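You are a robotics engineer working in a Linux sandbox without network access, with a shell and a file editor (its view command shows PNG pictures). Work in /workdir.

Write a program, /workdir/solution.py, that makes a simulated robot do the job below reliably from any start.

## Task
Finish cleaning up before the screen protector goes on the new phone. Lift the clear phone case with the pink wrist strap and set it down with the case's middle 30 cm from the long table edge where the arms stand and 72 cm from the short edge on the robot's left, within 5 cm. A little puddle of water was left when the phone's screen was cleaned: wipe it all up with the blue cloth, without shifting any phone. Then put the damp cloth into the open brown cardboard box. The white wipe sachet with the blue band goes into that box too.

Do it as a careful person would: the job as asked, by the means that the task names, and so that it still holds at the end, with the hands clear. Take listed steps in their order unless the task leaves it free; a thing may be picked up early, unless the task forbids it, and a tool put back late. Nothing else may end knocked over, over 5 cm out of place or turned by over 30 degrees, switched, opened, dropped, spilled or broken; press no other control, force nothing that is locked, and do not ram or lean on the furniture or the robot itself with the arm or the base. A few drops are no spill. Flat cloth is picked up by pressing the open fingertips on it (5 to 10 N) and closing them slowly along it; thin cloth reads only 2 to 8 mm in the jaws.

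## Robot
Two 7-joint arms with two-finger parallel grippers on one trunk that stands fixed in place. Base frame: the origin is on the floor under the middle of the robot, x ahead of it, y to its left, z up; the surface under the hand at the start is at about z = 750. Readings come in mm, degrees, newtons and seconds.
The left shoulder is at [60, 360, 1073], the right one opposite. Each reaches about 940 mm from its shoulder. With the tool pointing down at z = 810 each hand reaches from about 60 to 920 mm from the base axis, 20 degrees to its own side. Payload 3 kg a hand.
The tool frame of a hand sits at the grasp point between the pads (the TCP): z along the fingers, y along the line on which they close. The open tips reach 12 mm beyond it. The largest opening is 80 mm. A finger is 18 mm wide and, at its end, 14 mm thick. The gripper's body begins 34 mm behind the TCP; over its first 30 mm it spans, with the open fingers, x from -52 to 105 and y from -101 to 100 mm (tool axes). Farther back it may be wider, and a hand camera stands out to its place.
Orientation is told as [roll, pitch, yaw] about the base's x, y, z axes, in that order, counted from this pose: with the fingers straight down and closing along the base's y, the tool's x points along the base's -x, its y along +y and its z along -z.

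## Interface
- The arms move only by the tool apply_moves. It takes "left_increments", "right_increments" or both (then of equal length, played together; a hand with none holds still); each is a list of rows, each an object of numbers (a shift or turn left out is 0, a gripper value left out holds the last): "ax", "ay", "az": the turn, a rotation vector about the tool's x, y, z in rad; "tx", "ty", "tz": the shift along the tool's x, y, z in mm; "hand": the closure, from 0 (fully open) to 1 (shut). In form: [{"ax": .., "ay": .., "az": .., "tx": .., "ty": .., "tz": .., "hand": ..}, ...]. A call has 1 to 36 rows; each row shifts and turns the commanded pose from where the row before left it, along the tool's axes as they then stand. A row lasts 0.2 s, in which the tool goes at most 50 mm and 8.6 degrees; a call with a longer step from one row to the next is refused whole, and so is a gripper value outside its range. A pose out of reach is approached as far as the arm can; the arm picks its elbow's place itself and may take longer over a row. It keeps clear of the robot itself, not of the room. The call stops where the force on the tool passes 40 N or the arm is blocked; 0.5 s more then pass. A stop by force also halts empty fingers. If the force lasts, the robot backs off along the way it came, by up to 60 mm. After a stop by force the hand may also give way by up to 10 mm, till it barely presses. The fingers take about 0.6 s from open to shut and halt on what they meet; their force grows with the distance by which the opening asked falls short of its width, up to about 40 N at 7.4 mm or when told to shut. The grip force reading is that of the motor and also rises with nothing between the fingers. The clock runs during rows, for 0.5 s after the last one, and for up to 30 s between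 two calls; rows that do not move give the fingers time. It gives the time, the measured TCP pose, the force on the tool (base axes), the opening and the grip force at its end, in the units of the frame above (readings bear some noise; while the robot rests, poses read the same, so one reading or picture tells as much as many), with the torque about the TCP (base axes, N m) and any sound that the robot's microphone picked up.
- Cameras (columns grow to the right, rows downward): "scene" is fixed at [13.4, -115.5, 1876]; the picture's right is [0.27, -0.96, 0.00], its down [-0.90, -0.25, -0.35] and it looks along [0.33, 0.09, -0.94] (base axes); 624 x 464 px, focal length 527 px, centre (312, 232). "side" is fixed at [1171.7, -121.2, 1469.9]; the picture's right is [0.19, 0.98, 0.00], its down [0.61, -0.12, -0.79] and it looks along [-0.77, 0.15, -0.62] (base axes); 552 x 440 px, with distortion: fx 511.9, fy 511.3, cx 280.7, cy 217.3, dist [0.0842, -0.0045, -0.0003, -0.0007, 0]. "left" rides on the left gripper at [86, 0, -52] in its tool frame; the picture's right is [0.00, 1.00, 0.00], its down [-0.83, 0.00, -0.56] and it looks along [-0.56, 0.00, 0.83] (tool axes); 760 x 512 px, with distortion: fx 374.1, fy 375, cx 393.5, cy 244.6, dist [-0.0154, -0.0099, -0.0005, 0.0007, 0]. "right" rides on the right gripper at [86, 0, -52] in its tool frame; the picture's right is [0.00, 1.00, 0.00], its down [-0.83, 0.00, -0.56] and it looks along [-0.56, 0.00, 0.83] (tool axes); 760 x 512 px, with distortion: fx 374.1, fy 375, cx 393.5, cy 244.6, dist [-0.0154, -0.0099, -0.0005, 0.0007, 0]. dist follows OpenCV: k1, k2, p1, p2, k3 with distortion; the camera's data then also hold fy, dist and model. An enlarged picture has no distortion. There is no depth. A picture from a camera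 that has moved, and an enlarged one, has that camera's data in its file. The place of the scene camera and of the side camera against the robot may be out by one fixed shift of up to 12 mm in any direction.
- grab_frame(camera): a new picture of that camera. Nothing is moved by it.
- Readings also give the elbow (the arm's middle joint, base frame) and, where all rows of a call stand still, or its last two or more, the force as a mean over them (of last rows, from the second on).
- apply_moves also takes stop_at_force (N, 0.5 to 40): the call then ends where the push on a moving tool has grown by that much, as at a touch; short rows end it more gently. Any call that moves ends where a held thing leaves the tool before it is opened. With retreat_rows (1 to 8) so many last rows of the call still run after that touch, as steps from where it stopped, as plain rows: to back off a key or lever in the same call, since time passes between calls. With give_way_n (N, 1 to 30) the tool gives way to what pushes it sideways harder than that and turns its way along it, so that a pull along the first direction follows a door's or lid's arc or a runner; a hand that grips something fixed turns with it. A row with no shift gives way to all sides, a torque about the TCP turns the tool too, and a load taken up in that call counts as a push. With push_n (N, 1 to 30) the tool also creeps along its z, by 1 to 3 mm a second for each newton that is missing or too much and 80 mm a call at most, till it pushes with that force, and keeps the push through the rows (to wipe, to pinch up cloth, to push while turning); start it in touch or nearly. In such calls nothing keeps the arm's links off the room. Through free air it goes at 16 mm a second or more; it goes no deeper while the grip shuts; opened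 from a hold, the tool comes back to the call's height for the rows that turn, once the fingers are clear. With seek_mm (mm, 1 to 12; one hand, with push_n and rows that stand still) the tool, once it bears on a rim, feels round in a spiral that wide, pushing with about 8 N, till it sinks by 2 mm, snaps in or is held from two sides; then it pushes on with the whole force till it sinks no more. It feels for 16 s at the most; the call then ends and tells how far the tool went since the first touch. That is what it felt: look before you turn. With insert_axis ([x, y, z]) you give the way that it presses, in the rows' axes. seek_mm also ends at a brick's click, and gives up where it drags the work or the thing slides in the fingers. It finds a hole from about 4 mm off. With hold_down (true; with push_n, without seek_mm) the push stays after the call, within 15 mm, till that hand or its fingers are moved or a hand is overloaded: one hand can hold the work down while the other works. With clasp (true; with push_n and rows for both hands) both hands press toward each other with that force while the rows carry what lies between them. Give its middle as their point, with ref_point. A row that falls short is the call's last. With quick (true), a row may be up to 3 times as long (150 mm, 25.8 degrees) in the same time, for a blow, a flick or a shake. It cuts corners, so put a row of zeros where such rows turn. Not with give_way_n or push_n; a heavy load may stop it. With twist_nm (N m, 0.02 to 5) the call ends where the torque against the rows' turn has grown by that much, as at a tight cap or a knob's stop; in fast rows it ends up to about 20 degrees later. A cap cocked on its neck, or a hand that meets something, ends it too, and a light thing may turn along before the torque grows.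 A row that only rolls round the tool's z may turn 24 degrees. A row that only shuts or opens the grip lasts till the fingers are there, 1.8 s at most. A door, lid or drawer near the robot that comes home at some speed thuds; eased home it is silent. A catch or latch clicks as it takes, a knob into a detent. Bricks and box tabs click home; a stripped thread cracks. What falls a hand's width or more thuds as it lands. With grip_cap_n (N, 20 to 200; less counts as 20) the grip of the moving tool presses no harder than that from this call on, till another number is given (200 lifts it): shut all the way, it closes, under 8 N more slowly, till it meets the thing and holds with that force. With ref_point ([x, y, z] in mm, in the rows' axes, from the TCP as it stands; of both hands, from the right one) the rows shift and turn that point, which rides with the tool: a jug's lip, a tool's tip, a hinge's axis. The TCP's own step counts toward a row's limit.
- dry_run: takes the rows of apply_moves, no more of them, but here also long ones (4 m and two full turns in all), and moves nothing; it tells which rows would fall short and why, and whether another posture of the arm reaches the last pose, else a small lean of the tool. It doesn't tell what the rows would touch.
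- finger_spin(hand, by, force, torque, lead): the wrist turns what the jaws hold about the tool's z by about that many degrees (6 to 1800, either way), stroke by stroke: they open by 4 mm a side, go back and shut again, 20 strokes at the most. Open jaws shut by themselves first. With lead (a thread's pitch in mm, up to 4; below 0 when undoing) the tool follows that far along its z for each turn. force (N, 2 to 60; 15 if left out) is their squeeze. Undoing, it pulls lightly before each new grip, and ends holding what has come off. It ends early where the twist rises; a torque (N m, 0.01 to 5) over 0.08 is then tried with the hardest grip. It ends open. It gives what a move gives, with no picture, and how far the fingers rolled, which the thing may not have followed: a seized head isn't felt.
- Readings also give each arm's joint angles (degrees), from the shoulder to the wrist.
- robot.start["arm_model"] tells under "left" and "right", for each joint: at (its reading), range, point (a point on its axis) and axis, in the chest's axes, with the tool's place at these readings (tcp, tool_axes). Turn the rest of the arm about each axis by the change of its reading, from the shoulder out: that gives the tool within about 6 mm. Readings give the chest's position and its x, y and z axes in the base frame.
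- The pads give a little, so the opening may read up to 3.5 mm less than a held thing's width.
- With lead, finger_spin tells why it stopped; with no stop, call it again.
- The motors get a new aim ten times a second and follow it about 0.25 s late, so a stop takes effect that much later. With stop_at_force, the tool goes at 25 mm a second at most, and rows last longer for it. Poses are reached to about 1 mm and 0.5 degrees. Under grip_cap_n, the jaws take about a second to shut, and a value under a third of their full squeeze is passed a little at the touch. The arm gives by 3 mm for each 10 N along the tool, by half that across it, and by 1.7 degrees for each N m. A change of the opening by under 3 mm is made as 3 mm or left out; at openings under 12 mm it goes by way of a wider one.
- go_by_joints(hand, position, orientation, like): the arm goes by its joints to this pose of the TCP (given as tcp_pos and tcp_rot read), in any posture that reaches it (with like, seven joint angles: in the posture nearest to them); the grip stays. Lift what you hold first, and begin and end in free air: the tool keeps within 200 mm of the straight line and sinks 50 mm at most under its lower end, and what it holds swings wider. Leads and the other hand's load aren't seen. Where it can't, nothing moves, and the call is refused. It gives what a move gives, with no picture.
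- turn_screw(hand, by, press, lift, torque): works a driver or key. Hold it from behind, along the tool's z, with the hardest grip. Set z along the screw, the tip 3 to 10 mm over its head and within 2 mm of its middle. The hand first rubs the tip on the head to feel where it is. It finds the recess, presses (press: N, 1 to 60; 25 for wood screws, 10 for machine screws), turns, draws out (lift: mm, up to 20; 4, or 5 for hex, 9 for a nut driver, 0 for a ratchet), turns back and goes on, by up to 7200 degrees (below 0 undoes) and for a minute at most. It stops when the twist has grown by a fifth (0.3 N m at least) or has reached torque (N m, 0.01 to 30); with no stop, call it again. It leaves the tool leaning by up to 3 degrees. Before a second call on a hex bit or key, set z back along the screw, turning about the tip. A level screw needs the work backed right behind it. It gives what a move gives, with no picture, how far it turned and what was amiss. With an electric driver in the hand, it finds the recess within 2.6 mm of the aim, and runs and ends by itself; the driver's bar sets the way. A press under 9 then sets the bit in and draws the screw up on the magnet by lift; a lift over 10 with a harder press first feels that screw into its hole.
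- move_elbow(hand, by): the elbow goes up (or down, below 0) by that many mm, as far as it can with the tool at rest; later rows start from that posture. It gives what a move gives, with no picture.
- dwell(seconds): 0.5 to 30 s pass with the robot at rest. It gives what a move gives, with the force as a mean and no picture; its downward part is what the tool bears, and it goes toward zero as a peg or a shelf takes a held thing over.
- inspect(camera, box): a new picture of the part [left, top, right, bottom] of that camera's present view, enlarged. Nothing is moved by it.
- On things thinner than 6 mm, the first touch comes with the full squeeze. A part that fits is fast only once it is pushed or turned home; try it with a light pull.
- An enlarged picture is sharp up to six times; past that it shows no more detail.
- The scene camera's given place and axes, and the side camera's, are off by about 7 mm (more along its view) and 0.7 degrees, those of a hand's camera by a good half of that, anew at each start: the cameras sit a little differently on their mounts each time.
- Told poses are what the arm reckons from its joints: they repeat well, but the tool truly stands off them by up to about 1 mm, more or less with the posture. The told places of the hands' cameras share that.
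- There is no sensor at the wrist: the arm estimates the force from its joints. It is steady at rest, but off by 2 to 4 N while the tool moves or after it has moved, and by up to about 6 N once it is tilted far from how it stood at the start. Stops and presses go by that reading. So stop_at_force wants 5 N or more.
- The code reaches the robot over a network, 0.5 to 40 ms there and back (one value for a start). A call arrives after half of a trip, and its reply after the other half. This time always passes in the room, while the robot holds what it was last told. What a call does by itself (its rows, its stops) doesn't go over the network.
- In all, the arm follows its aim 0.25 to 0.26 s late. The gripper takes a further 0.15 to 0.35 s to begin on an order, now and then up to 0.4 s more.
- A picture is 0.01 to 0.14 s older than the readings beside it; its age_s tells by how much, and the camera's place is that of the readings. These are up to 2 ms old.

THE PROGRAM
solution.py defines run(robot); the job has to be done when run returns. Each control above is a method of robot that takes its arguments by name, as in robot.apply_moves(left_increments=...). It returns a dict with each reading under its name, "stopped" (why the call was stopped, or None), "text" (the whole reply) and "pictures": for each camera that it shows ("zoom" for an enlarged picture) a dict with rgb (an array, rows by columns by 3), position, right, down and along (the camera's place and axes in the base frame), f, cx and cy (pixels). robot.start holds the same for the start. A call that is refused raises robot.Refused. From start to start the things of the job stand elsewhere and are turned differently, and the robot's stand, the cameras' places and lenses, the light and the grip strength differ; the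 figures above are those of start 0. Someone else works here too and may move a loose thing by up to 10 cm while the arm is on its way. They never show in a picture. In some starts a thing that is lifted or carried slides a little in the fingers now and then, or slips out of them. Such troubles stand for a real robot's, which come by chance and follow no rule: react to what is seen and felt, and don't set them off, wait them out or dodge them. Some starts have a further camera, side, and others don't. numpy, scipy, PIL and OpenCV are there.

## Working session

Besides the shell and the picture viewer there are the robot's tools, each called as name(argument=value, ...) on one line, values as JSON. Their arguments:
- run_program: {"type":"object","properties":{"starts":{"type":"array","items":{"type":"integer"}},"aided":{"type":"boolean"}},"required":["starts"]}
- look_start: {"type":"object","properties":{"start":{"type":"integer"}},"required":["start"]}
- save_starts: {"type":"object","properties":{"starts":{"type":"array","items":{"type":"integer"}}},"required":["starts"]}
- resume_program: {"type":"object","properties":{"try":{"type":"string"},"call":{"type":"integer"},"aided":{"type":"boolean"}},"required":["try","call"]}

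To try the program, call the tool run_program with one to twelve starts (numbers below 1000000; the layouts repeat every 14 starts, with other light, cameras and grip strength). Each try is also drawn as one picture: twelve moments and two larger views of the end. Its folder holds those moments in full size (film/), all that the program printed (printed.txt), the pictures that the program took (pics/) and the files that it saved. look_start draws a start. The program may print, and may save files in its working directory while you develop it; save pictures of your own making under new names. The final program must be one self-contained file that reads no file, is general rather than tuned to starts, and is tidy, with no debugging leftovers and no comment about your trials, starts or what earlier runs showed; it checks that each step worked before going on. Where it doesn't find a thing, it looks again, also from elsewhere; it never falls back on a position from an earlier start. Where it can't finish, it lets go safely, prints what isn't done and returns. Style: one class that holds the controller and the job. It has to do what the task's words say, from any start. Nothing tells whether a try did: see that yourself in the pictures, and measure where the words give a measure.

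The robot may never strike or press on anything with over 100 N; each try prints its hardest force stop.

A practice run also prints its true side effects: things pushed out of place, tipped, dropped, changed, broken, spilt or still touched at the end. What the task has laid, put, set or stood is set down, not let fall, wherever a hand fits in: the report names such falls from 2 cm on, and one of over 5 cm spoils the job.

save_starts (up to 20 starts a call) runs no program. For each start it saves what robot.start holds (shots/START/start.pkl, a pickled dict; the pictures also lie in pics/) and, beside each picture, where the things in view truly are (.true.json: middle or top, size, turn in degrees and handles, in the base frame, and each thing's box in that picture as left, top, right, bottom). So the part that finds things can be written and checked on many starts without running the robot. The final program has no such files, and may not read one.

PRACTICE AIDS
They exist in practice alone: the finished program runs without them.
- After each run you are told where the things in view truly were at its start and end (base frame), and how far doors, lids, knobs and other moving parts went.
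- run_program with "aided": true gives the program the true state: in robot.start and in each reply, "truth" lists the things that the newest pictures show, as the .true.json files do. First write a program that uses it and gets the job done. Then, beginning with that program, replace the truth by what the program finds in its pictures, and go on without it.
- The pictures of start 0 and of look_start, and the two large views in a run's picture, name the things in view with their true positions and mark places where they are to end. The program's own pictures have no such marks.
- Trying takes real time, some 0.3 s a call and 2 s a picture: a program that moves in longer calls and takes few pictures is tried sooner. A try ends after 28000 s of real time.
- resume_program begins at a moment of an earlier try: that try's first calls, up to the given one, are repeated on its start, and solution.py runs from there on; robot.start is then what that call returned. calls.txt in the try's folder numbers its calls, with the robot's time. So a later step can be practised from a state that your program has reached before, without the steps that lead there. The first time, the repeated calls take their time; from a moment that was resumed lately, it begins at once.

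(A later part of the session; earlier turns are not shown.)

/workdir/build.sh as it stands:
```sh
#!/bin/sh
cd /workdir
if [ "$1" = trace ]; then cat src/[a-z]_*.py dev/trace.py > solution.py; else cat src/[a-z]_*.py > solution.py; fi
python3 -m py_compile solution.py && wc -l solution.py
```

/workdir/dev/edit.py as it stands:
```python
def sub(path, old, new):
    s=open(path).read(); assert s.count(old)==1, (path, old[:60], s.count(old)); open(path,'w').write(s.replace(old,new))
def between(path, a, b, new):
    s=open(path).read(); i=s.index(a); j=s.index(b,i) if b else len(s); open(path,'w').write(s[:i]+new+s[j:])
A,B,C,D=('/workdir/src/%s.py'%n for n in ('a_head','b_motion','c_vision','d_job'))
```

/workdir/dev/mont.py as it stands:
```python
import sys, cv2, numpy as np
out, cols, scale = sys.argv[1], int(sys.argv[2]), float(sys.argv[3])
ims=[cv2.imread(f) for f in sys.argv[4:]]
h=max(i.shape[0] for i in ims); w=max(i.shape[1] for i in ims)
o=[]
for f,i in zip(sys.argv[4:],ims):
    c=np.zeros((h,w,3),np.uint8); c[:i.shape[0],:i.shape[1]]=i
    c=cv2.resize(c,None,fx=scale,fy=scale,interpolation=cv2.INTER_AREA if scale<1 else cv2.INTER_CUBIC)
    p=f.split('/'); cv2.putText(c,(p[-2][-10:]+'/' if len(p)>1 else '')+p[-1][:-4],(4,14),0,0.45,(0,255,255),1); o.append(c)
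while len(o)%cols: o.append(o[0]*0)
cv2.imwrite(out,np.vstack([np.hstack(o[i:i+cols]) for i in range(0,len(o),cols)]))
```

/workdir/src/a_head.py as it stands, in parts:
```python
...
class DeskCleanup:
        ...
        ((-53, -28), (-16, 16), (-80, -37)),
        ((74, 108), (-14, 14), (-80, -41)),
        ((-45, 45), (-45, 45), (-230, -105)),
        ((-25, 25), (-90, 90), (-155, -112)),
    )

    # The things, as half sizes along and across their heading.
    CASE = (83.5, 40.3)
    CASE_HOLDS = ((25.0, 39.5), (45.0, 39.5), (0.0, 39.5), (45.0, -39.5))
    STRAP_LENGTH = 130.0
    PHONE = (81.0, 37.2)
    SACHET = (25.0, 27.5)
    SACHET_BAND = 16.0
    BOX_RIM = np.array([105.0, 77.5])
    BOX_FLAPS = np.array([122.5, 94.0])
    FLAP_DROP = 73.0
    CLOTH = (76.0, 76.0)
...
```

run_program(starts=[505,510])

```text
start 505: the program ran to its end; ended at 260 s after 165 calls; force stops 0; side effects: none; picture: runs/050_start505/film.png
truly, at the start (base frame, mm): clear phone case middle [572.0, 234.0, 758.0], turned -133.0 degrees; clear middle patch top [500.0, -370.0, 750.0], turned -90.0 degrees; wet wipe sachet middle [259.0, -184.0, 751.0], turned 93.0 degrees; open cardboard box middle [573.0, -120.0, 815.0], turned -90.0 degrees; microfibre cloth middle [344.0, 218.0, 751.0], its own corners [[262.0, 288.0, 751.0], [274.0, 141.0, 751.0], [421.0, 149.0, 751.0], [409.0, 296.0, 751.0]], 100% lying open; screen protector middle [536.0, 254.0, 751.0], turned -170.0 degrees; backing film middle [540.0, 255.0, 751.0], turned -170.0 degrees; paper sleeve middle [534.0, 269.0, 752.0]; strap ring middle [640.0, 175.0, 756.0], turned to 0.1 degrees (shut -55.0, open 105.0); strap collar middle [647.0, 158.0, 756.0], turned to -0.8 degrees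 (shut -95.0, open 95.0); wrist strap middle [643.0, 103.0, 754.0]; new phone middle [400.0, 50.0, 755.0], turned -90.0 degrees; new phone volume up key middle [448.0, 12.0, 756.0], slid to -0.0 (shut 0.0, open 1.0); new phone volume down key middle [433.0, 12.0, 756.0], slid to -0.0 (shut 0.0, open 1.0); felt squeegee middle [759.0, -285.0, 753.0], turned -78.0 degrees
truly, at the end (base frame, mm): clear phone case middle [496.0, -370.0, 756.0], turned -111.0 degrees; clear middle patch top [500.0, -370.0, 750.0], turned -90.0 degrees; wet wipe sachet middle [259.0, -184.0, 751.0], turned 93.0 degrees; open cardboard box middle [573.0, -120.0, 815.0], turned -90.0 degrees; microfibre cloth middle [344.0, 218.0, 751.0], its own corners [[262.0, 288.0, 751.0], [274.0, 141.0, 751.0], [421.0, 149.0, 751.0], [409.0, 296.0, 751.0]], 100% lying open; circle card middle [400.0, -603.0, 750.0], turned -90.0 degrees; clear wrapper middle [433.0, -683.0, 752.0]; star card middle [359.0, -613.0, 751.0], turned -90.0 degrees; triangle card middle [419.0, -581.0, 751.0], turned -54.0 degrees; card holder middle [461.0, -557.0, 752.0], turned -92.0 degrees; trapezium card middle [336.0, -591.0, 750.0], turned -86.0 degrees; square card middle [300.0, -708.0, 750.0], turned -80.0 degrees
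truly, parts that move: strap ring turns from -55 (shut) to 105 (open) degrees: 0.1 at the start, 0.1 to 76.5 on the way, 38.2 at the end; strap collar turns from -95 (shut) to 95 (open) degrees: -0.8 at the start, -4.5 to 95 on the way, 0.1 at the end; new phone volume up key slides from 0 (shut) to 1 (open) mm: -0 at the start, -0 to -0 on the way, -0 at the end; new phone volume down key slides from 0 (shut) to 1 (open) mm: -0 at the start, -0 to -0 on the way, -0 at the end
(35, -39.5) right [(767.5, [0.0, 0.0, 0.0]), (766.6, [0.1, 0.1, 0.1]), (765.6, [0.1, 0.1, 0.1]), (764.8, [1.1, 1.1, 1.1])]
(45, -39.5) right [(768.1, [0.0, 0.0, 0.0]), (766.4, [0.1, 0.1, 0.1]), (765.5, [0.1, 0.1, 0.1]), (765.1, [1.1, 1.1, 1.1])]
(50, -39.5) right [(767.6, [1.1, 1.1, 1.1]), (766.3, [1.3, 1.3, 1.3]), (765.6, [1.3, 1.3, 1.3]), (764.6, [1.5, 1.5, 1.5])]
(55, -39.5) right [(768.6, [1.1, 1.1, 1.1]), (766.2, [1.3, 1.3, 1.3]), (765.4, [1.3, 1.3, 1.3]), (764.6, [1.5, 1.5, 1.5])]
(60, -39.5) right [(767.4, [1.1, 1.1, 1.1]), (766.8, [1.3, 1.3, 1.3]), (765.6, [1.3, 1.3, 1.3]), (764.5, [1.5, 1.5, 1.5])]
(45, 39.5) no
(25, 39.5) no
(0, 39.5) no

start 510: the program ran to its end; ended at 326 s after 213 calls; force stops 0; side effects: none; picture: runs/050_start510/film.png
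truly, at the start (base frame, mm): clear phone case middle [572.0, 334.0, 758.0], turned -133.0 degrees; clear middle patch top [500.0, -270.0, 750.0], turned -90.0 degrees; wet wipe sachet middle [348.0, -186.0, 751.0], turned -109.0 degrees; open cardboard box middle [561.0, -24.0, 815.0], turned -12.0 degrees; microfibre cloth middle [344.0, 318.0, 751.0], its own corners [[262.0, 389.0, 751.0], [274.0, 241.0, 751.0], [421.0, 249.0, 751.0], [409.0, 396.0, 751.0]], 100% lying open; paper sleeve middle [534.0, 369.0, 752.0]; screen protector middle [536.0, 354.0, 751.0], turned -170.0 degrees; backing film middle [540.0, 355.0, 751.0], turned -170.0 degrees; strap collar middle [647.0, 258.0, 756.0], turned to -0.8 degrees (shut -95.0, open 95.0); wrist strap middle [643.0, 203.0, 754.0]; new phone middle [400.0, 150.0, 755.0], turned -90.0 degrees
truly, at the end (base frame, mm): clear phone case middle [498.0, -281.0, 756.0], turned -69.0 degrees; clear middle patch top [500.0, -270.0, 750.0], turned -90.0 degrees; wet wipe sachet middle [348.0, -186.0, 751.0], turned -109.0 degrees; open cardboard box middle [561.0, -24.0, 815.0], turned -12.0 degrees; microfibre cloth middle [344.0, 318.0, 751.0], its own corners [[262.0, 389.0, 751.0], [274.0, 241.0, 751.0], [421.0, 249.0, 751.0], [409.0, 396.0, 751.0]], 100% lying open; clear wrapper middle [433.0, -583.0, 752.0]; spare card holder middle [481.0, -691.0, 751.0], turned 97.0 degrees; square card middle [300.0, -608.0, 750.0], turned -80.0 degrees; star card middle [360.0, -513.0, 751.0], turned -90.0 degrees; circle card middle [400.0, -503.0, 750.0], turned -90.0 degrees; triangle card middle [420.0, -481.0, 751.0], turned -54.0 degrees; trapezium card middle [336.0, -491.0, 750.0], turned -85.0 degrees
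truly, parts that move: strap collar turns from -95 (shut) to 95 (open) degrees: -0.8 at the start, -2 to 95 on the way, 0.1 at the end; new phone volume down key slides from 0 (shut) to 1 (open) mm: -0 at the start, -0 to -0 on the way, -0 at the end; new phone power key slides from 0 (shut) to 1 (open) mm: -0 at the start, -0 to -0 on the way, -0 at the end; strap ring turns from -55 (shut) to 105 (open) degrees: 0.1 at the start, 0.1 to 43.7 on the way, 36.7 at the end
(35, -39.5) right [(767.6, [0.0, 0.0, 0.0]), (766.6, [0.2, 0.2, 0.2]), (765.6, [1.1, 1.1, 1.1]), (764.2, [1.1, 1.1, 1.1])]
(45, -39.5) right [(767.5, [0.0, 0.0, 0.0]), (766.5, [0.2, 0.2, 0.2]), (765.5, [0.0, 0.0, 0.0]), (765.5, [0.2, 0.2, 0.2])]
(50, -39.5) right [(768.4, [1.1, 1.1, 1.1]), (766.3, [1.3, 1.3, 1.3]), (765.4, [1.5, 1.5, 1.5]), (764.4, [1.5, 1.5, 1.5])]
(55, -39.5) right [(769.1, [1.1, 1.1, 1.1]), (766.4, [1.3, 1.3, 1.3]), (765.6, [1.5, 1.5, 1.5]), (764.7, [1.5, 1.5, 1.5])]
(60, -39.5) right [(767.7, [1.1, 1.1, 1.1]), (766.8, [1.3, 1.3, 1.3]), (765.5, [1.5, 1.5, 1.5]), (764.9, [1.5, 1.5, 1.5])]
(45, 39.5) no
(25, 39.5) right [(768.8, [1.1, 1.1, 1.1]), (766.7, [1.3, 1.3, 1.3]), (765.1, [1.3, 1.3, 1.3]), (764.2, [1.3, 1.3, 1.3])]
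(0, 39.5) right [(767.1, [1.1, 1.1, 1.1]), (767.1, [1.1, 1.1, 1.1]), (765.0, [1.3, 1.3, 1.3]), (764.0, [1.3, 1.3, 1.3])]
```

```bash
cd /workdir && python3 - <<'E'
exec(open('dev/edit.py').read())
sub(A,"(0.0, 39.5), (45.0, -39.5))","(0.0, 39.5), (55.0, -39.5))")
E
./build.sh trace
```

```text
1532 solution.py
```

run_program(starts=[513,520,525,533,534,535,540,541,542,543,544,545], aided=false)

```text
start 513: the program ran to its end; ended at 364 s after 166 calls; force stops 0; side effects: none; picture: runs/051_start513/film.png
truly, at the start (base frame, mm): clear phone case middle [572.0, 234.0, 758.0], turned -133.0 degrees; clear middle patch top [500.0, -370.0, 750.0], turned -90.0 degrees; wet wipe sachet middle [431.0, -66.0, 751.0], turned -8.0 degrees; open cardboard box middle [573.0, -120.0, 815.0], turned -90.0 degrees; microfibre cloth middle [344.0, 218.0, 751.0], its own corners [[262.0, 289.0, 751.0], [274.0, 141.0, 751.0], [421.0, 149.0, 751.0], [409.0, 296.0, 751.0]], 100% lying open; paper sleeve middle [534.0, 269.0, 752.0]; screen protector middle [536.0, 254.0, 751.0], turned -170.0 degrees; strap collar middle [647.0, 158.0, 756.0], turned to -0.8 degrees (shut -95.0, open 95.0); backing film middle [540.0, 255.0, 751.0], turned -170.0 degrees; wrist strap middle [643.0, 103.0, 754.0]; blue phone middle [800.0, 225.0, 755.0], turned -9.0 degrees; silicone phone case middle [800.0, 225.0, 755.0], turned -9.0 degrees; felt squeegee middle [760.0, -285.0, 753.0], turned -78.0 degrees
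truly, at the end (base frame, mm): clear phone case middle [501.0, -365.0, 756.0], turned -101.0 degrees; clear middle patch top [500.0, -370.0, 750.0], turned -90.0 degrees; wet wipe sachet middle [548.0, -85.0, 762.0], turned -175.0 degrees; open cardboard box middle [573.0, -120.0, 815.0], turned -90.0 degrees; microfibre cloth middle [579.0, -124.0, 764.0], its own corners [[554.0, -55.0, 756.0], [537.0, -170.0, 758.0], [613.0, -197.0, 758.0], [622.0, -80.0, 757.0]], 44% lying open; circle card middle [400.0, -603.0, 750.0], turned -90.0 degrees; clear wrapper middle [433.0, -683.0, 752.0]; star card middle [360.0, -613.0, 751.0], turned -90.0 degrees; triangle card middle [420.0, -581.0, 751.0], turned -54.0 degrees; card holder middle [462.0, -557.0, 752.0], turned -92.0 degrees; trapezium card middle [336.0, -591.0, 750.0], turned -85.0 degrees; square card middle [300.0, -708.0, 750.0], turned -80.0 degrees
truly, parts that move: strap collar turns from -95 (shut) to 95 (open) degrees: -0.8 at the start, -2.5 to 94.9 on the way, -0.2 at the end; strap ring turns from -55 (shut) to 105 (open) degrees: 0.1 at the start, -24.6 to 25.9 on the way, 25.9 at the end; new phone volume up key slides from 0 (shut) to 1 (open) mm: -0 at the start, -0 to -0 on the way, -0 at the end; new phone volume down key slides from 0 (shut) to 1 (open) mm: -0 at the start, -0 to -0 on the way, -0 at the end; new phone power key slides from 0 (shut) to 1 (open) mm: -0 at the start, -0 to -0 on the way, -0 at the end
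Trouble: the sachet slipped out of the fingers
Trouble: the sachet was not found
All done.
table [206.5, 358.2, -0.5] clock 363.8

start 520: the program ran to its end; ended at 284 s after 127 calls; force stops 0; side effects: none; picture: runs/051_start520/film.png
truly, at the start (base frame, mm): clear phone case middle [572.0, 234.0, 758.0], turned -133.0 degrees; clear middle patch top [500.0, -370.0, 750.0], turned -90.0 degrees; wet wipe sachet middle [335.0, -318.0, 751.0], turned -86.0 degrees; open cardboard box middle [536.0, -150.0, 815.0], turned -175.0 degrees; microfibre cloth middle [344.0, 218.0, 751.0], its own corners [[262.0, 289.0, 751.0], [274.0, 141.0, 751.0], [421.0, 149.0, 751.0], [409.0, 296.0, 751.0]], 100% lying open; strap collar middle [647.0, 158.0, 756.0], turned to -0.8 degrees (shut -95.0, open 95.0); screen protector middle [536.0, 254.0, 751.0], turned -170.0 degrees; backing film middle [540.0, 255.0, 751.0], turned -170.0 degrees; paper sleeve middle [534.0, 269.0, 752.0]; wrist strap middle [643.0, 103.0, 754.0]; blue phone middle [800.0, 225.0, 755.0], turned -9.0 degrees; silicone phone case middle [800.0, 225.0, 755.0], turned -9.0 degrees
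truly, at the end (base frame, mm): clear phone case middle [504.0, -372.0, 756.0], turned -80.0 degrees; clear middle patch top [500.0, -370.0, 750.0], turned -90.0 degrees; wet wipe sachet middle [537.0, -146.0, 778.0], turned -30.0 degrees; open cardboard box middle [536.0, -150.0, 815.0], turned -175.0 degrees; microfibre cloth middle [549.0, -138.0, 765.0], its own corners [[594.0, -98.0, 759.0], [484.0, -138.0, 757.0], [478.0, -141.0, 758.0], [602.0, -140.0, 759.0]], 40% lying open; circle card middle [400.0, -603.0, 750.0], turned -90.0 degrees; clear wrapper middle [433.0, -683.0, 752.0]; triangle card middle [420.0, -581.0, 751.0], turned -54.0 degrees; star card middle [360.0, -613.0, 751.0], turned -90.0 degrees; card holder middle [462.0, -557.0, 752.0], turned -92.0 degrees; trapezium card middle [336.0, -591.0, 750.0], turned -85.0 degrees
truly, parts that move: strap collar turns from -95 (shut) to 95 (open) degrees: -0.8 at the start, -4.2 to 94.8 on the way, -0 at the end; strap ring turns from -55 (shut) to 105 (open) degrees: 0.1 at the start, -8.8 to 29.7 on the way, 29.7 at the end; new phone volume up key slides from 0 (shut) to 1 (open) mm: -0 at the start, -0 to -0 on the way, -0 at the end; new phone volume down key slides from 0 (shut) to 1 (open) mm: -0 at the start, -0 to -0 on the way, -0 at the end; new phone power key slides from 0 (shut) to 1 (open) mm: -0 at the start, -0 to -0 on the way, -0 at the end
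All done.
table [200.3, 347.4, 0.2] clock 284.0

start 525: the program ran to its end; ended at 311 s after 140 calls; force stops 0; side effects: none; picture: runs/051_start525/film.png
truly, at the start (base frame, mm): clear phone case middle [622.0, 334.0, 758.0], turned -133.0 degrees; clear middle patch top [550.0, -270.0, 750.0], turned -90.0 degrees; wet wipe sachet middle [389.0, -260.0, 751.0], turned 4.0 degrees; open cardboard box middle [624.0, -62.0, 815.0], turned 2.0 degrees; microfibre cloth middle [394.0, 318.0, 751.0], its own corners [[312.0, 389.0, 751.0], [324.0, 241.0, 751.0], [471.0, 249.0, 751.0], [459.0, 396.0, 751.0]], 100% lying open; new phone middle [450.0, 150.0, 755.0], turned -90.0 degrees; screen protector middle [586.0, 354.0, 751.0], turned -170.0 degrees; backing film middle [590.0, 355.0, 751.0], turned -170.0 degrees; paper sleeve middle [584.0, 369.0, 752.0]; felt squeegee middle [810.0, -185.0, 753.0], turned -78.0 degrees; strap collar middle [697.0, 258.0, 756.0], turned to -0.8 degrees (shut -95.0, open 95.0); wrist strap middle [693.0, 203.0, 754.0]
truly, at the end (base frame, mm): clear phone case middle [557.0, -265.0, 756.0], turned 129.0 degrees; clear middle patch top [550.0, -270.0, 750.0], turned -90.0 degrees; wet wipe sachet middle [625.0, -63.0, 776.0], turned 65.0 degrees; open cardboard box middle [624.0, -62.0, 815.0], turned 2.0 degrees; microfibre cloth middle [627.0, -66.0, 763.0], its own corners [[698.0, -37.0, 762.0], [557.0, -58.0, 756.0], [571.0, -91.0, 756.0], [681.0, -71.0, 763.0]], 37% lying open; square card middle [350.0, -608.0, 750.0], turned -80.0 degrees; clear wrapper middle [483.0, -583.0, 752.0]; star card middle [410.0, -513.0, 751.0], turned -90.0 degrees; circle card middle [450.0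, -503.0, 750.0], turned -90.0 degrees; spare card holder middle [531.0, -691.0, 751.0], turned 97.0 degrees; trapezium card middle [386.0, -491.0, 750.0], turned -85.0 degrees; triangle card middle [470.0, -481.0, 751.0], turned -54.0 degrees
truly, parts that move: strap collar turns from -95 (shut) to 95 (open) degrees: -0.8 at the start, -0.8 to 95 on the way, -0.1 at the end; strap ring turns from -55 (shut) to 105 (open) degrees: 0.1 at the start, -0.9 to 75.5 on the way, 40.6 at the end; new phone volume down key slides from 0 (shut) to 1 (open) mm: -0 at the start, -0 to -0 on the way, -0 at the end; new phone volume up key slides from 0 (shut) to 1 (open) mm: -0 at the start, -0 to -0 on the way, -0 at the end; new phone power key slides from 0 (shut) to 1 (open) mm: -0 at the start, -0 to -0 on the way, -0 at the end
All done.
table [249.2, 445.2, 0.5] clock 311.0

start 533: the program ran to its end; ended at 368 s after 174 calls; force stops 0; side effects: none; picture: runs/051_start533/film.png
truly, at the start (base frame, mm): clear phone case middle [572.0, 234.0, 758.0], turned -133.0 degrees; clear middle patch top [500.0, -370.0, 750.0], turned -90.0 degrees; wet wipe sachet middle [259.0, -184.0, 751.0], turned 93.0 degrees; open cardboard box middle [573.0, -120.0, 815.0], turned -90.0 degrees; microfibre cloth middle [344.0, 218.0, 751.0], its own corners [[262.0, 288.0, 751.0], [274.0, 141.0, 751.0], [421.0, 149.0, 751.0], [409.0, 296.0, 751.0]], 100% lying open; felt squeegee middle [759.0, -285.0, 753.0], turned -78.0 degrees; new phone volume up key middle [448.0, 12.0, 756.0], slid to -0.0 (shut 0.0, open 1.0); new phone volume down key middle [433.0, 12.0, 756.0], slid to -0.0 (shut 0.0, open 1.0); new phone power key middle [412.0,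 12.0, 756.0], slid to -0.0 (shut 0.0, open 1.0); fitting tray middle [785.0, -120.0, 756.0], turned -2.0 degrees
truly, at the end (base frame, mm): clear phone case middle [501.0, -371.0, 756.0], turned -110.0 degrees; clear middle patch top [500.0, -370.0, 750.0], turned -90.0 degrees; wet wipe sachet middle [561.0, -116.0, 774.0], turned 115.0 degrees; open cardboard box middle [573.0, -120.0, 815.0], turned -90.0 degrees; microfibre cloth middle [575.0, -114.0, 765.0], its own corners [[542.0, -47.0, 758.0], [534.0, -154.0, 756.0], [561.0, -169.0, 757.0], [596.0, -47.0, 760.0]], 36% lying open; circle card middle [400.0, -603.0, 750.0], turned -90.0 degrees; clear wrapper middle [433.0, -683.0, 752.0]; triangle card middle [419.0, -581.0, 751.0], turned -54.0 degrees; star card middle [359.0, -613.0, 751.0], turned -90.0 degrees; card holder middle [461.0, -557.0, 752.0], turned -92.0 degrees; trapezium card middle [336.0, -591.0, 750.0], turned -86.0 degrees; square card middle [300.0, -708.0, 750.0], turned -80.0 degrees
truly, parts that move: new phone volume up key slides from 0 (shut) to 1 (open) mm: -0 at the start, -0 to -0 on the way, -0 at the end; new phone volume down key slides from 0 (shut) to 1 (open) mm: -0 at the start, -0 to -0 on the way, -0 at the end; new phone power key slides from 0 (shut) to 1 (open) mm: -0 at the start, -0 to -0 on the way, -0 at the end; strap collar turns from -95 (shut) to 95 (open) degrees: -0.8 at the start, -4.2 to 95 on the way, -0.3 at the end; strap ring turns from -55 (shut) to 105 (open) degrees: 0.1 at the start, -12.5 to 30.2 on the way, 28.9 at the end
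Trouble: the sachet slipped out of the fingers
Trouble: the sachet has been moved
All done.
table [202.7, 350.6, -0.2] clock 367.8

start 534: the program ran to its end; ended at 278 s after 126 calls; force stops 0; side effects: none; picture: runs/051_start534/film.png
truly, at the start (base frame, mm): clear phone case middle [572.0, 234.0, 758.0], turned -133.0 degrees; clear middle patch top [500.0, -370.0, 750.0], turned -90.0 degrees; wet wipe sachet middle [335.0, -318.0, 751.0], turned -86.0 degrees; open cardboard box middle [536.0, -150.0, 815.0], turned -175.0 degrees; microfibre cloth middle [344.0, 218.0, 751.0], its own corners [[262.0, 288.0, 751.0], [274.0, 141.0, 751.0], [421.0, 149.0, 751.0], [409.0, 296.0, 751.0]], 100% lying open; strap collar middle [647.0, 158.0, 756.0], turned to -0.8 degrees (shut -95.0, open 95.0); wrist strap middle [643.0, 103.0, 754.0]; screen protector middle [536.0, 254.0, 751.0], turned -170.0 degrees; backing film middle [540.0, 255.0, 751.0], turned -170.0 degrees; paper sleeve middle [534.0, 269.0, 752.0]; blue phone middle [800.0, 225.0, 755.0], turned -9.0 degrees; silicone phone case middle [800.0, 225.0, 755.0], turned -9.0 degrees
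truly, at the end (base frame, mm): clear phone case middle [508.0, -372.0, 756.0], turned -100.0 degrees; clear middle patch top [500.0, -370.0, 750.0], turned -90.0 degrees; wet wipe sachet middle [539.0, -131.0, 769.0], turned -11.0 degrees; open cardboard box middle [536.0, -150.0, 815.0], turned -175.0 degrees; microfibre cloth middle [540.0, -151.0, 766.0], its own corners [[604.0, -112.0, 757.0], [496.0, -109.0, 757.0], [482.0, -156.0, 757.0], [605.0, -146.0, 760.0]], 36% lying open; circle card middle [400.0, -603.0, 750.0], turned -90.0 degrees; clear wrapper middle [433.0, -683.0, 752.0]; triangle card middle [419.0, -581.0, 751.0], turned -54.0 degrees; star card middle [359.0, -613.0, 751.0], turned -90.0 degrees; card holder middle [461.0, -557.0, 752.0], turned -92.0 degrees; trapezium card middle [336.0, -591.0, 750.0], turned -86.0 degrees; square card middle [300.0, -708.0, 750.0], turned -80.0 degrees
truly, parts that move: strap collar turns from -95 (shut) to 95 (open) degrees: -0.8 at the start, -3.9 to 95 on the way, 0.1 at the end; strap ring turns from -55 (shut) to 105 (open) degrees: 0.1 at the start, -24.2 to 59.1 on the way, 38.2 at the end; new phone volume down key slides from 0 (shut) to 1 (open) mm: -0 at the start, -0 to -0 on the way, -0 at the end; new phone volume up key slides from 0 (shut) to 1 (open) mm: -0 at the start, -0 to -0 on the way, -0 at the end; new phone power key slides from 0 (shut) to 1 (open) mm: -0 at the start, -0 to -0 on the way, -0 at the end
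All done.
table [205.4, 351.2, -0.5] clock 277.5

start 535: the program ran to its end; ended at 303 s after 133 calls; force stops 0; side effects: none; picture: runs/051_start535/film.png
truly, at the start (base frame, mm): clear phone case middle [622.0, 284.0, 758.0], turned -133.0 degrees; clear middle patch top [550.0, -320.0, 750.0], turned -90.0 degrees; wet wipe sachet middle [316.0, -48.0, 751.0], turned -140.0 degrees; open cardboard box middle [601.0, -104.0, 815.0], turned 7.0 degrees; microfibre cloth middle [394.0, 268.0, 751.0], its own corners [[312.0, 338.0, 751.0], [324.0, 191.0, 751.0], [471.0, 199.0, 751.0], [459.0, 346.0, 751.0]], 100% lying open; new phone volume up key middle [498.0, 62.0, 756.0], slid to -0.0 (shut 0.0, open 1.0); felt squeegee middle [809.0, -235.0, 753.0], turned -78.0 degrees; new phone volume down key middle [483.0, 62.0, 756.0], slid to -0.0 (shut 0.0, open 1.0); new phone power key middle [462.0, 62.0, 756.0], slid to -0.0 (shut 0.0, open 1.0); paper sleeve middle [584.0, 319.0, 752.0]; screen protector middle [586.0, 304.0, 751.0], turned -170.0 degrees; backing film middle [590.0, 305.0, 751.0], turned -170.0 degrees
truly, at the end (base frame, mm): clear phone case middle [556.0, -307.0, 756.0], turned 110.0 degrees; clear middle patch top [550.0, -320.0, 750.0], turned -90.0 degrees; wet wipe sachet middle [602.0, -95.0, 773.0], turned -109.0 degrees; open cardboard box middle [601.0, -104.0, 815.0], turned 7.0 degrees; microfibre cloth middle [608.0, -110.0, 764.0], its own corners [[681.0, -76.0, 757.0], [563.0, -60.0, 757.0], [552.0, -131.0, 757.0], [675.0, -104.0, 758.0]], 40% lying open; clear wrapper middle [483.0, -633.0, 752.0]; star card middle [409.0, -563.0, 751.0], turned -90.0 degrees; square card middle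 [350.0, -658.0, 750.0], turned -80.0 degrees; circle card middle [450.0, -553.0, 750.0], turned -90.0 degrees; trapezium card middle [386.0, -541.0, 750.0], turned -86.0 degrees; triangle card middle [469.0, -531.0, 751.0], turned -54.0 degrees; card holder middle [511.0, -507.0, 752.0], turned -92.0 degrees; spare card holder middle [531.0, -741.0, 751.0], turned 96.0 degrees
truly, parts that move: new phone volume up key slides from 0 (shut) to 1 (open) mm: -0 at the start, -0 to -0 on the way, -0 at the end; new phone volume down key slides from 0 (shut) to 1 (open) mm: -0 at the start, -0 to -0 on the way, -0 at the end; new phone power key slides from 0 (shut) to 1 (open) mm: -0 at the start, -0 to -0 on the way, -0 at the end; strap collar turns from -95 (shut) to 95 (open) degrees: -0.8 at the start, -1.1 to 95 on the way, -0.1 at the end; strap ring turns from -55 (shut) to 105 (open) degrees: 0.1 at the start, -0.6 to 75.7 on the way, 40.4 at the end
All done.
table [250.4, 404.2, 0.5] clock 303.5

start 540: the program ran to its end; ended at 324 s after 154 calls; force stops 0; side effects: none; picture: runs/051_start540/film.png
truly, at the start (base frame, mm): clear phone case middle [572.0, 234.0, 758.0], turned -133.0 degrees; clear middle patch top [500.0, -370.0, 750.0], turned -90.0 degrees; wet wipe sachet middle [291.0, -172.0, 751.0], turned 104.0 degrees; open cardboard box middle [542.0, -120.0, 815.0], turned -178.0 degrees; microfibre cloth middle [344.0, 218.0, 751.0], its own corners [[262.0, 288.0, 751.0], [274.0, 141.0, 751.0], [421.0, 149.0, 751.0], [409.0, 296.0, 751.0]], 100% lying open; paper sleeve middle [534.0, 269.0, 752.0]; screen protector middle [536.0, 254.0, 751.0], turned -170.0 degrees; backing film middle [540.0,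 255.0, 751.0], turned -170.0 degrees; strap collar middle [647.0, 158.0, 756.0], turned to -0.8 degrees (shut -95.0, open 95.0); wrist strap middle [643.0, 103.0, 754.0]; felt squeegee middle [759.0, -285.0, 753.0], turned -78.0 degrees; blue phone middle [800.0, 225.0, 755.0], turned -9.0 degrees; silicone phone case middle [800.0, 225.0, 755.0], turned -9.0 degrees
truly, at the end (base frame, mm): clear phone case middle [502.0, -372.0, 756.0], turned -90.0 degrees; clear middle patch top [500.0, -370.0, 750.0], turned -90.0 degrees; wet wipe sachet middle [543.0, -121.0, 774.0], turned 127.0 degrees; open cardboard box middle [542.0, -120.0, 815.0], turned -178.0 degrees; microfibre cloth middle [542.0, -111.0, 762.0], its own corners [[572.0, -77.0, 757.0], [490.0, -100.0, 758.0], [469.0, -150.0, 757.0], [599.0, -100.0, 759.0]], 40% lying open; circle card middle [400.0, -603.0, 750.0], turned -90.0 degrees; clear wrapper middle [433.0, -683.0, 752.0]; triangle card middle [419.0, -581.0, 751.0], turned -54.0 degrees; star card middle [359.0, -613.0, 751.0], turned -90.0 degrees; card holder middle [461.0, -557.0, 752.0], turned -92.0 degrees; trapezium card middle [336.0, -591.0, 750.0], turned -86.0 degrees; square card middle [300.0, -708.0, 750.0], turned -80.0 degrees
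truly, parts that move: strap collar turns from -95 (shut) to 95 (open) degrees: -0.8 at the start, -4.9 to 94.8 on the way, -0.2 at the end; strap ring turns from -55 (shut) to 105 (open) degrees: 0.1 at the start, -25.1 to 23.1 on the way, 22.6 at the end; new phone volume up key slides from 0 (shut) to 1 (open) mm: -0 at the start, -0 to -0 on the way, -0 at the end; new phone volume down key slides from 0 (shut) to 1 (open) mm: -0 at the start, -0 to -0 on the way, -0 at the end; new phone power key slides from 0 (shut) to 1 (open) mm: -0 at the start, -0 to -0 on the way, -0 at the end
Trouble: the sachet slipped out of the fingers
All done.
table [204.7, 349.6, -0.2] clock 323.7

start 541: the program ran to its end; ended at 290 s after 143 calls; force stops 0; side effects: none; picture: runs/051_start541/film.png
truly, at the start (base frame, mm): clear phone case middle [572.0, 234.0, 758.0], turned -133.0 degrees; clear middle patch top [500.0, -370.0, 750.0], turned -90.0 degrees; wet wipe sachet middle [431.0, -66.0, 751.0], turned -8.0 degrees; open cardboard box middle [573.0, -120.0, 815.0], turned -90.0 degrees; microfibre cloth middle [344.0, 218.0, 751.0], its own corners [[262.0, 288.0, 751.0], [274.0, 141.0, 751.0], [421.0, 149.0, 751.0], [409.0, 296.0, 751.0]], 100% lying open; felt squeegee middle [759.0, -285.0, 753.0], turned -78.0 degrees; paper sleeve middle [534.0, 269.0, 752.0]; screen protector middle [536.0, 254.0, 751.0], turned -170.0 degrees; backing film middle [540.0, 255.0, 751.0], turned -170.0 degrees; strap collar middle [647.0, 158.0, 756.0], turned to -0.8 degrees (shut -95.0, open 95.0)
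truly, at the end (base frame, mm): clear phone case middle [495.0, -376.0, 756.0], turned -110.0 degrees; clear middle patch top [500.0, -370.0, 750.0], turned -90.0 degrees; wet wipe sachet middle [563.0, -117.0, 774.0], turned -34.0 degrees; open cardboard box middle [573.0, -120.0, 815.0], turned -90.0 degrees; microfibre cloth middle [571.0, -130.0, 764.0], its own corners [[540.0, -59.0, 757.0], [551.0, -185.0, 757.0], [585.0, -204.0, 757.0], [597.0, -68.0, 756.0]], 41% lying open; circle card middle [400.0, -603.0, 750.0], turned -90.0 degrees; clear wrapper middle [433.0, -683.0, 752.0]; triangle card middle [419.0, -581.0, 751.0], turned -54.0 degrees; star card middle [359.0, -613.0, 751.0], turned -90.0 degrees; card holder middle [461.0, -557.0, 752.0], turned -92.0 degrees; trapezium card middle [336.0, -591.0, 750.0], turned -86.0 degrees; square card middle [300.0, -708.0, 750.0], turned -80.0 degrees
truly, parts that move: strap collar turns from -95 (shut) to 95 (open) degrees: -0.8 at the start, -1.1 to 95 on the way, 0.1 at the end; strap ring turns from -55 (shut) to 105 (open) degrees: 0.1 at the start, -25.3 to 23.9 on the way, 22.5 at the end; new phone volume up key slides from 0 (shut) to 1 (open) mm: -0 at the start, -0 to -0 on the way, -0 at the end; new phone volume down key slides from 0 (shut) to 1 (open) mm: -0 at the start, -0 to -0 on the way, -0 at the end; new phone power key slides from 0 (shut) to 1 (open) mm: -0 at the start, -0 to -0 on the way, -0 at the end
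Trouble: the sachet has been moved
All done.
table [200.4, 347.2, -0.5] clock 289.9

start 542: the program ran to its end; ended at 413 s after 202 calls; force stops 0; side effects: none; picture: runs/051_start542/film.png
truly, at the start (base frame, mm): clear phone case middle [622.0, 284.0, 758.0], turned -133.0 degrees; clear middle patch top [550.0, -320.0, 750.0], turned -90.0 degrees; wet wipe sachet middle [277.0, 91.0, 751.0], turned 80.0 degrees; open cardboard box middle [513.0, -101.0, 815.0], turned 175.0 degrees; microfibre cloth middle [394.0, 268.0, 751.0], its own corners [[312.0, 338.0, 751.0], [324.0, 191.0, 751.0], [471.0, 199.0, 751.0], [459.0, 346.0, 751.0]], 100% lying open; felt squeegee middle [809.0, -235.0, 753.0], turned -78.0 degrees; fitting tray middle [835.0, -70.0, 756.0], turned -2.0 degrees; paper sleeve middle [584.0, 319.0, 752.0]; screen protector middle [586.0, 304.0, 751.0], turned -170.0 degrees; backing film middle [590.0, 305.0, 751.0], turned -170.0 degrees
truly, at the end (base frame, mm): clear phone case middle [555.0, -322.0, 756.0], turned -130.0 degrees; clear middle patch top [550.0, -320.0, 750.0], turned -90.0 degrees; wet wipe sachet middle [514.0, -95.0, 774.0], turned 26.0 degrees; open cardboard box middle [513.0, -101.0, 815.0], turned 175.0 degrees; microfibre cloth middle [514.0, -108.0, 766.0], its own corners [[590.0, -74.0, 757.0], [452.0, -79.0, 757.0], [450.0, -98.0, 757.0], [578.0, -117.0, 757.0]], 36% lying open; clear wrapper middle [483.0, -633.0, 752.0]; star card middle [409.0, -563.0, 751.0], turned -90.0 degrees; square card middle [350.0, -658.0, 750.0], turned -80.0 degrees; circle card middle [450.0, -553.0, 750.0], turned -90.0 degrees; trapezium card middle [386.0, -541.0, 750.0], turned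 -86.0 degrees; triangle card middle [469.0, -531.0, 751.0], turned -54.0 degrees; card holder middle [511.0, -507.0, 752.0], turned -92.0 degrees; spare card holder middle [531.0, -741.0, 751.0], turned 96.0 degrees
truly, parts that move: strap ring turns from -55 (shut) to 105 (open) degrees: 0.1 at the start, -34.8 to 44 on the way, 30.3 at the end; strap collar turns from -95 (shut) to 95 (open) degrees: -0.8 at the start, -2.1 to 94.8 on the way, 0.1 at the end; new phone volume up key slides from 0 (shut) to 1 (open) mm: -0 at the start, -0 to -0 on the way, -0 at the end; new phone volume down key slides from 0 (shut) to 1 (open) mm: -0 at the start, -0 to -0 on the way, -0 at the end; new phone power key slides from 0 (shut) to 1 (open) mm: -0 at the start, -0 to -0 on the way, -0 at the end
Trouble: the case slipped out of the fingers
Trouble: the case slipped out of the fingers
All done.
table [254.0, 398.0, 0.0] clock 413.3

start 543: the program ran to its end; ended at 400 s after 198 calls; force stops 1, the hardest at 40 N; side effects: none; picture: runs/051_start543/film.png
truly, at the start (base frame, mm): clear phone case middle [622.0, 234.0, 758.0], turned -133.0 degrees; clear middle patch top [550.0, -370.0, 750.0], turned -90.0 degrees; wet wipe sachet middle [465.0, -164.0, 751.0], turned 124.0 degrees; open cardboard box middle [623.0, -120.0, 815.0], turned -90.0 degrees; microfibre cloth middle [394.0, 218.0, 751.0], its own corners [[312.0, 289.0, 751.0], [324.0, 141.0, 751.0], [471.0, 149.0, 751.0], [459.0, 296.0, 751.0]], 100% lying open; strap collar middle [697.0, 158.0, 756.0], turned to -0.8 degrees (shut -95.0, open 95.0); screen protector middle [586.0, 254.0, 751.0], turned -170.0 degrees; backing film middle [590.0, 255.0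, 751.0], turned -170.0 degrees; paper sleeve middle [584.0, 269.0, 752.0]; wrist strap middle [693.0, 103.0, 754.0]
truly, at the end (base frame, mm): clear phone case middle [551.0, -373.0, 756.0], turned 60.0 degrees; clear middle patch top [550.0, -370.0, 750.0], turned -90.0 degrees; wet wipe sachet middle [615.0, -122.0, 773.0], turned 79.0 degrees; open cardboard box middle [623.0, -120.0, 815.0], turned -90.0 degrees; microfibre cloth middle [634.0, -128.0, 765.0], its own corners [[607.0, -67.0, 757.0], [611.0, -178.0, 759.0], [650.0, -199.0, 757.0], [682.0, -84.0, 757.0]], 41% lying open; star card middle [410.0, -613.0, 751.0], turned -90.0 degrees; trapezium card middle [386.0, -591.0, 750.0], turned -85.0 degrees; circle card middle [450.0, -603.0, 750.0], turned -90.0 degrees; triangle card middle [470.0, -581.0, 751.0], turned -54.0 degrees; clear wrapper middle [483.0, -683.0, 752.0]; square card middle [350.0, -708.0, 750.0], turned -80.0 degrees; card holder middle [512.0, -557.0, 752.0], turned -92.0 degrees
truly, parts that move: strap collar turns from -95 (shut) to 95 (open) degrees: -0.8 at the start, -8.4 to 95 on the way, -0.3 at the end; strap ring turns from -55 (shut) to 105 (open) degrees: 0.1 at the start, -7 to 75.5 on the way, 29.4 at the end; new phone power key slides from 0 (shut) to 1 (open) mm: -0 at the start, -0 to -0 on the way, -0 at the end; new phone volume down key slides from 0 (shut) to 1 (open) mm: -0 at the start, -0 to -0 on the way, -0 at the end; new phone volume up key slides from 0 (shut) to 1 (open) mm: -0 at the start, -0 to -0 on the way, -0 at the end
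Trouble: the sachet slipped out of the fingers
All done.
table [253.7, 348.4, -0.2] clock 400.4

start 544: the program ran to its end; ended at 339 s after 164 calls; force stops 0; side effects: none; picture: runs/051_start544/film.png
truly, at the start (base frame, mm): clear phone case middle [622.0, 234.0, 758.0], turned -133.0 degrees; clear middle patch top [550.0, -370.0, 750.0], turned -90.0 degrees; wet wipe sachet middle [376.0, -163.0, 751.0], turned -157.0 degrees; open cardboard box middle [595.0, -132.0, 815.0], turned -88.0 degrees; microfibre cloth middle [394.0, 218.0, 751.0], its own corners [[312.0, 288.0, 751.0], [324.0, 141.0, 751.0], [471.0, 149.0, 751.0], [459.0, 296.0, 751.0]], 100% lying open; screen protector middle [586.0, 254.0, 751.0], turned -170.0 degrees; backing film middle [590.0, 255.0, 751.0], turned -170.0 degrees; paper sleeve middle [584.0, 269.0, 752.0]; strap collar middle [697.0, 158.0, 756.0], turned to -0.8 degrees (shut -95.0, open 95.0)
truly, at the end (base frame, mm): clear phone case middle [552.0, -371.0, 756.0], turned 90.0 degrees; clear middle patch top [550.0, -370.0, 750.0], turned -90.0 degrees; wet wipe sachet middle [599.0, -126.0, 786.0], turned -118.0 degrees; open cardboard box middle [595.0, -132.0, 815.0], turned -88.0 degrees; microfibre cloth middle [602.0, -143.0, 768.0], its own corners [[584.0, -91.0, 756.0], [573.0, -190.0, 757.0], [596.0, -212.0, 757.0], [604.0, -80.0, 758.0]], 31% lying open; star card middle [409.0, -613.0, 751.0], turned -90.0 degrees; trapezium card middle [386.0, -591.0, 750.0], turned -86.0 degrees; circle card middle [450.0, -603.0, 750.0], turned -90.0 degrees; triangle card middle [469.0, -581.0, 751.0], turned -54.0 degrees; clear wrapper middle [483.0, -683.0, 752.0];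 square card middle [350.0, -708.0, 750.0], turned -80.0 degrees; card holder middle [511.0, -557.0, 752.0], turned -92.0 degrees
truly, parts that move: strap collar turns from -95 (shut) to 95 (open) degrees: -0.8 at the start, -1.5 to 95 on the way, 0.1 at the end; strap ring turns from -55 (shut) to 105 (open) degrees: 0.1 at the start, 0.1 to 71.3 on the way, 30.1 at the end; new phone power key slides from 0 (shut) to 1 (open) mm: -0 at the start, -0 to -0 on the way, -0 at the end; new phone volume down key slides from 0 (shut) to 1 (open) mm: -0 at the start, -0 to -0 on the way, -0 at the end; new phone volume up key slides from 0 (shut) to 1 (open) mm: -0 at the start, -0 to -0 on the way, -0 at the end
All done.
table [256.4, 351.7, -0.5] clock 339.1

start 545: the program ran to its end; ended at 293 s after 138 calls; force stops 0; side effects: none; picture: runs/051_start545/film.png
truly, at the start (base frame, mm): clear phone case middle [622.0, 334.0, 758.0], turned -133.0 degrees; clear middle patch top [550.0, -270.0, 750.0], turned -90.0 degrees; wet wipe sachet middle [363.0, -49.0, 751.0], turned 151.0 degrees; open cardboard box middle [623.0, -20.0, 815.0], turned -90.0 degrees; microfibre cloth middle [394.0, 318.0, 751.0], its own corners [[312.0, 388.0, 751.0], [324.0, 241.0, 751.0], [471.0, 249.0, 751.0], [459.0, 396.0, 751.0]], 100% lying open; felt squeegee middle [809.0, -185.0, 753.0], turned -78.0 degrees; fitting tray middle [835.0, -20.0, 756.0], turned -2.0 degrees; card holder middle [511.0, -457.0, 752.0], turned -92.0 degrees
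truly, at the end (base frame, mm): clear phone case middle [553.0, -277.0, 756.0], turned 40.0 degrees; clear middle patch top [550.0, -270.0, 750.0], turned -90.0 degrees; wet wipe sachet middle [584.0, -19.0, 770.0], turned 176.0 degrees; open cardboard box middle [623.0, -20.0, 815.0], turned -90.0 degrees; microfibre cloth middle [620.0, -13.0, 771.0], its own corners [[595.0, 18.0, 757.0], [583.0, -28.0, 757.0], [624.0, -71.0, 756.0], [622.0, 50.0, 757.0]], 31% lying open; square card middle [350.0, -608.0, 750.0], turned -80.0 degrees; clear wrapper middle [483.0, -583.0, 752.0]; star card middle [409.0, -513.0, 751.0], turned -90.0 degrees; spare card holder middle [531.0, -691.0, 751.0], turned 96.0 degrees; circle card middle [450.0, -503.0, 750.0], turned -90.0 degrees; trapezium card middle [386.0, -491.0, 750.0], turned -86.0 degrees; triangle card middle [469.0, -481.0, 751.0], turned -54.0 degrees
truly, parts that move: strap collar turns from -95 (shut) to 95 (open) degrees: -0.8 at the start, -4.6 to 94.4 on the way, 0.1 at the end; strap ring turns from -55 (shut) to 105 (open) degrees: 0.1 at the start, -13 to 28.3 on the way, 28.3 at the end; new phone volume up key slides from 0 (shut) to 1 (open) mm: -0 at the start, -0 to -0 on the way, -0 at the end; new phone volume down key slides from 0 (shut) to 1 (open) mm: -0 at the start, -0 to -0 on the way, -0 at the end; new phone power key slides from 0 (shut) to 1 (open) mm: -0 at the start, -0 to -0 on the way, -0 at the end
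All done.
table [253.0, 443.0, 0.0] clock 293.4
```

```bash
cd /workdir && cp solution.py dev/solution_051.py; python3 dev/mont.py view/m1.png 4 0.6 runs/051_start*/final.png; grep -h "take(.*case" runs/051_start*/trace.txt | awk '{print $2,$6,$8}' | tr '\n' ';'; echo; for s in 513 533 540 543; do echo == $s; grep -v "see_box\|^    J" runs/051_start$s/trace.txt | sed -n '/shows_in_box(cloth)/,$p' | grep -v "! move\|! hover_over\|hover(\|^     at" | cut -c1-135 | head -16; done; echo; grep -h "slipped" runs/051_start542/trace.txt | grep play | cut -c1-160
```

```text
take(right,case) 1.3 766.2;take(right,case) 1.6 765.8;take(left,case) 1.4 765.1;take(right,case) 1.6 765.4;take(right,case) 1.5 767.1;take(left,case) 1.5 766.0;take(right,case) 1.6 766.4;take(right,case) 1.5 765.4;take(left,case) 1.3 766.5;take(right,case) 1.3 766.5;take(right,case) 1.3 765.8;take(right,case) 1.1 766.8;take(left,case) 1.2 765.9;take(right,case) 1.2 766.3;take(left,case) 1.3 766.2;take(right,case) 1.3 766.5;take(left,case) 1.4 767.2;
== 513
232 shows_in_box(cloth) -> True
234 find(sachet) -> ([429.2, -64.7, 81.5],pic)
234 workable None
234 workable ('right', '([433.0, -64.7, 767.5],0,-22)', '([337.0, -28.7, 767.5],0,-22)')
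248 touch_down -> 767.5 F[0.0, -1.1, -0.2] z767.5
255 drag(sachet) -> None
259 find(sachet) -> ([334.2, -26.7, 84.5],pic)
259 workable ('right', '((334.2,-26.7,762.0),84.5,0.0)', '((334.2,-26.7,910.0),84.5,0.0)')
270 touch_down -> 762.3 F[0.5, -1.3, 0.8] z762.3
272 take(right,sachet) -> None open 54.1 z 762.3
282 ! play RuntimeError('the sachet slipped out of the fingers') {'left': ([411.8, 629.6, 1170.1], 80.0), 'right': ([539.9, -100.6, 909
288 shows_in_box(sachet) -> False
290 has_fallen_in(sachet) -> False
313 survey((sachet)) -> None
338 survey((sachet)) -> None
338 ! find LookupError('the sachet was not found') 
== 533
228 shows_in_box(cloth) -> True
230 find(sachet) -> ([258.4, -183.9, 183.0],pic)
234 workable ('left', '((258.4,-183.9,762.0),363.0,0.0)', '((258.4,-183.9,910.0),363.0,0.0)')
248 touch_down -> 762.6 F[0.1, 0.0, -1.1] z762.6
250 take(left,sachet) -> None open 54.2 z 762.7
258 ! play RuntimeError('the sachet slipped out of the fingers') {'left': ([339.5, -166.9, 910.7], 0.0), 'right': ([408.9, -630.8, 1168
272 shows_in_box(sachet) -> False
274 has_fallen_in(sachet) -> False
277 find(sachet) -> ([294.5, -173.9, 183.0],pic)
281 workable ('left', '((294.5,-173.9,762.0),273.0,0.0)', '((294.5,-173.9,910.0),273.0,0.0)')
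288 ! hover RuntimeError('the sachet has been moved') 
303 shows_in_box(sachet) -> False
306 has_fallen_in(sachet) -> False
309 find(sachet) -> ([334.5, -99.9, 185.5],pic)
314 workable ('left', '((334.5,-99.9,762.0),275.5,0.0)', '((334.5,-99.9,910.0),275.5,0.0)')
326 touch_down -> 762.5 F[-0.5, -1.5, -0.1] z762.5
== 540
218 shows_in_box(cloth) -> True
220 find(sachet) -> ([289.5, -174.2, 194.5],pic)
224 workable ('left', '((289.5,-174.2,762.0),284.5,0.0)', '((289.5,-174.2,910.0),284.5,0.0)')
237 touch_down -> 762.1 F[1.5, -0.3, 2.0] z762.1
239 take(left,sachet) -> None open 49.1 z 762.1
245 ! play RuntimeError('the sachet slipped out of the fingers') {'left': ([289.1, -173.8, 910.0], 0.4), 'right': ([409.9, -628.9, 1171
259 shows_in_box(sachet) -> False
262 has_fallen_in(sachet) -> False
264 find(sachet) -> ([290.1, -177.8, 193.0],pic)
269 workable ('left', '((290.1,-177.8,762.0),283.0,0.0)', '((290.1,-177.8,910.0),283.0,0.0)')
282 touch_down -> 762.3 F[1.2, 0.2, 0.9] z762.3
284 take(left,sachet) -> None open 49.1 z 762.3
292 hover_over_box -> None [543.0, -119.0, 2.5]
308 shows_in_box(sachet) -> True
311 find(case) -> ([503.1, -373.2, 0.0],pic)
== 543
272 shows_in_box(cloth) -> True
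276 find(sachet) -> ([464.4, -164.8, 214.5],pic)
276 workable None
276 workable ('right', '([469.4, -163.0, 767.0],20,-16)', '([397.4, -43.0, 767.0],20,-16)')
290 touch_down -> 766.8 F[-1.2, 0.1, -0.2] z766.8
296 stop: row 26 (right hand): the force on the tool passed its limit 0.3 [-2.3, 1.8, 1.7] 766.9
297 drag(sachet) -> None
301 find(sachet) -> ([423.4, -90.8, 214.5],pic)
301 workable None
301 workable ('right', '([423.4, -90.8, 765.0],40,0)', '([399.4, -42.8, 765.0],40,0)')
313 touch_down -> 765.2 F[-3.2, 2.7, 0.3] z765.2
318 drag(sachet) -> None
322 find(sachet) -> ([402.4, -43.8, 213.0],pic)
322 workable ('right', '((402.4,-43.8,762.0),483.0,0.0)', '((402.4,-43.8,910.0),483.0,0.0)')
333 touch_down -> 762.6 F[-2.4, 0.8, 0.0] z762.6
335 take(right,sachet) -> None open 49.0 z 762.8

149 ! play RuntimeError('the case slipped out of the fingers') {'left': ([411.6, 630.3, 1169.2], 79.9), 'right': ([390.6, -339.4, 795.9], 0.0)}
182 ! play RuntimeError('the case slipped out of the fingers') {'left': ([411.6, 630.3, 1169.2], 79.9), 'right': ([699.9, -360.1, 920.9], 0.0)}
```

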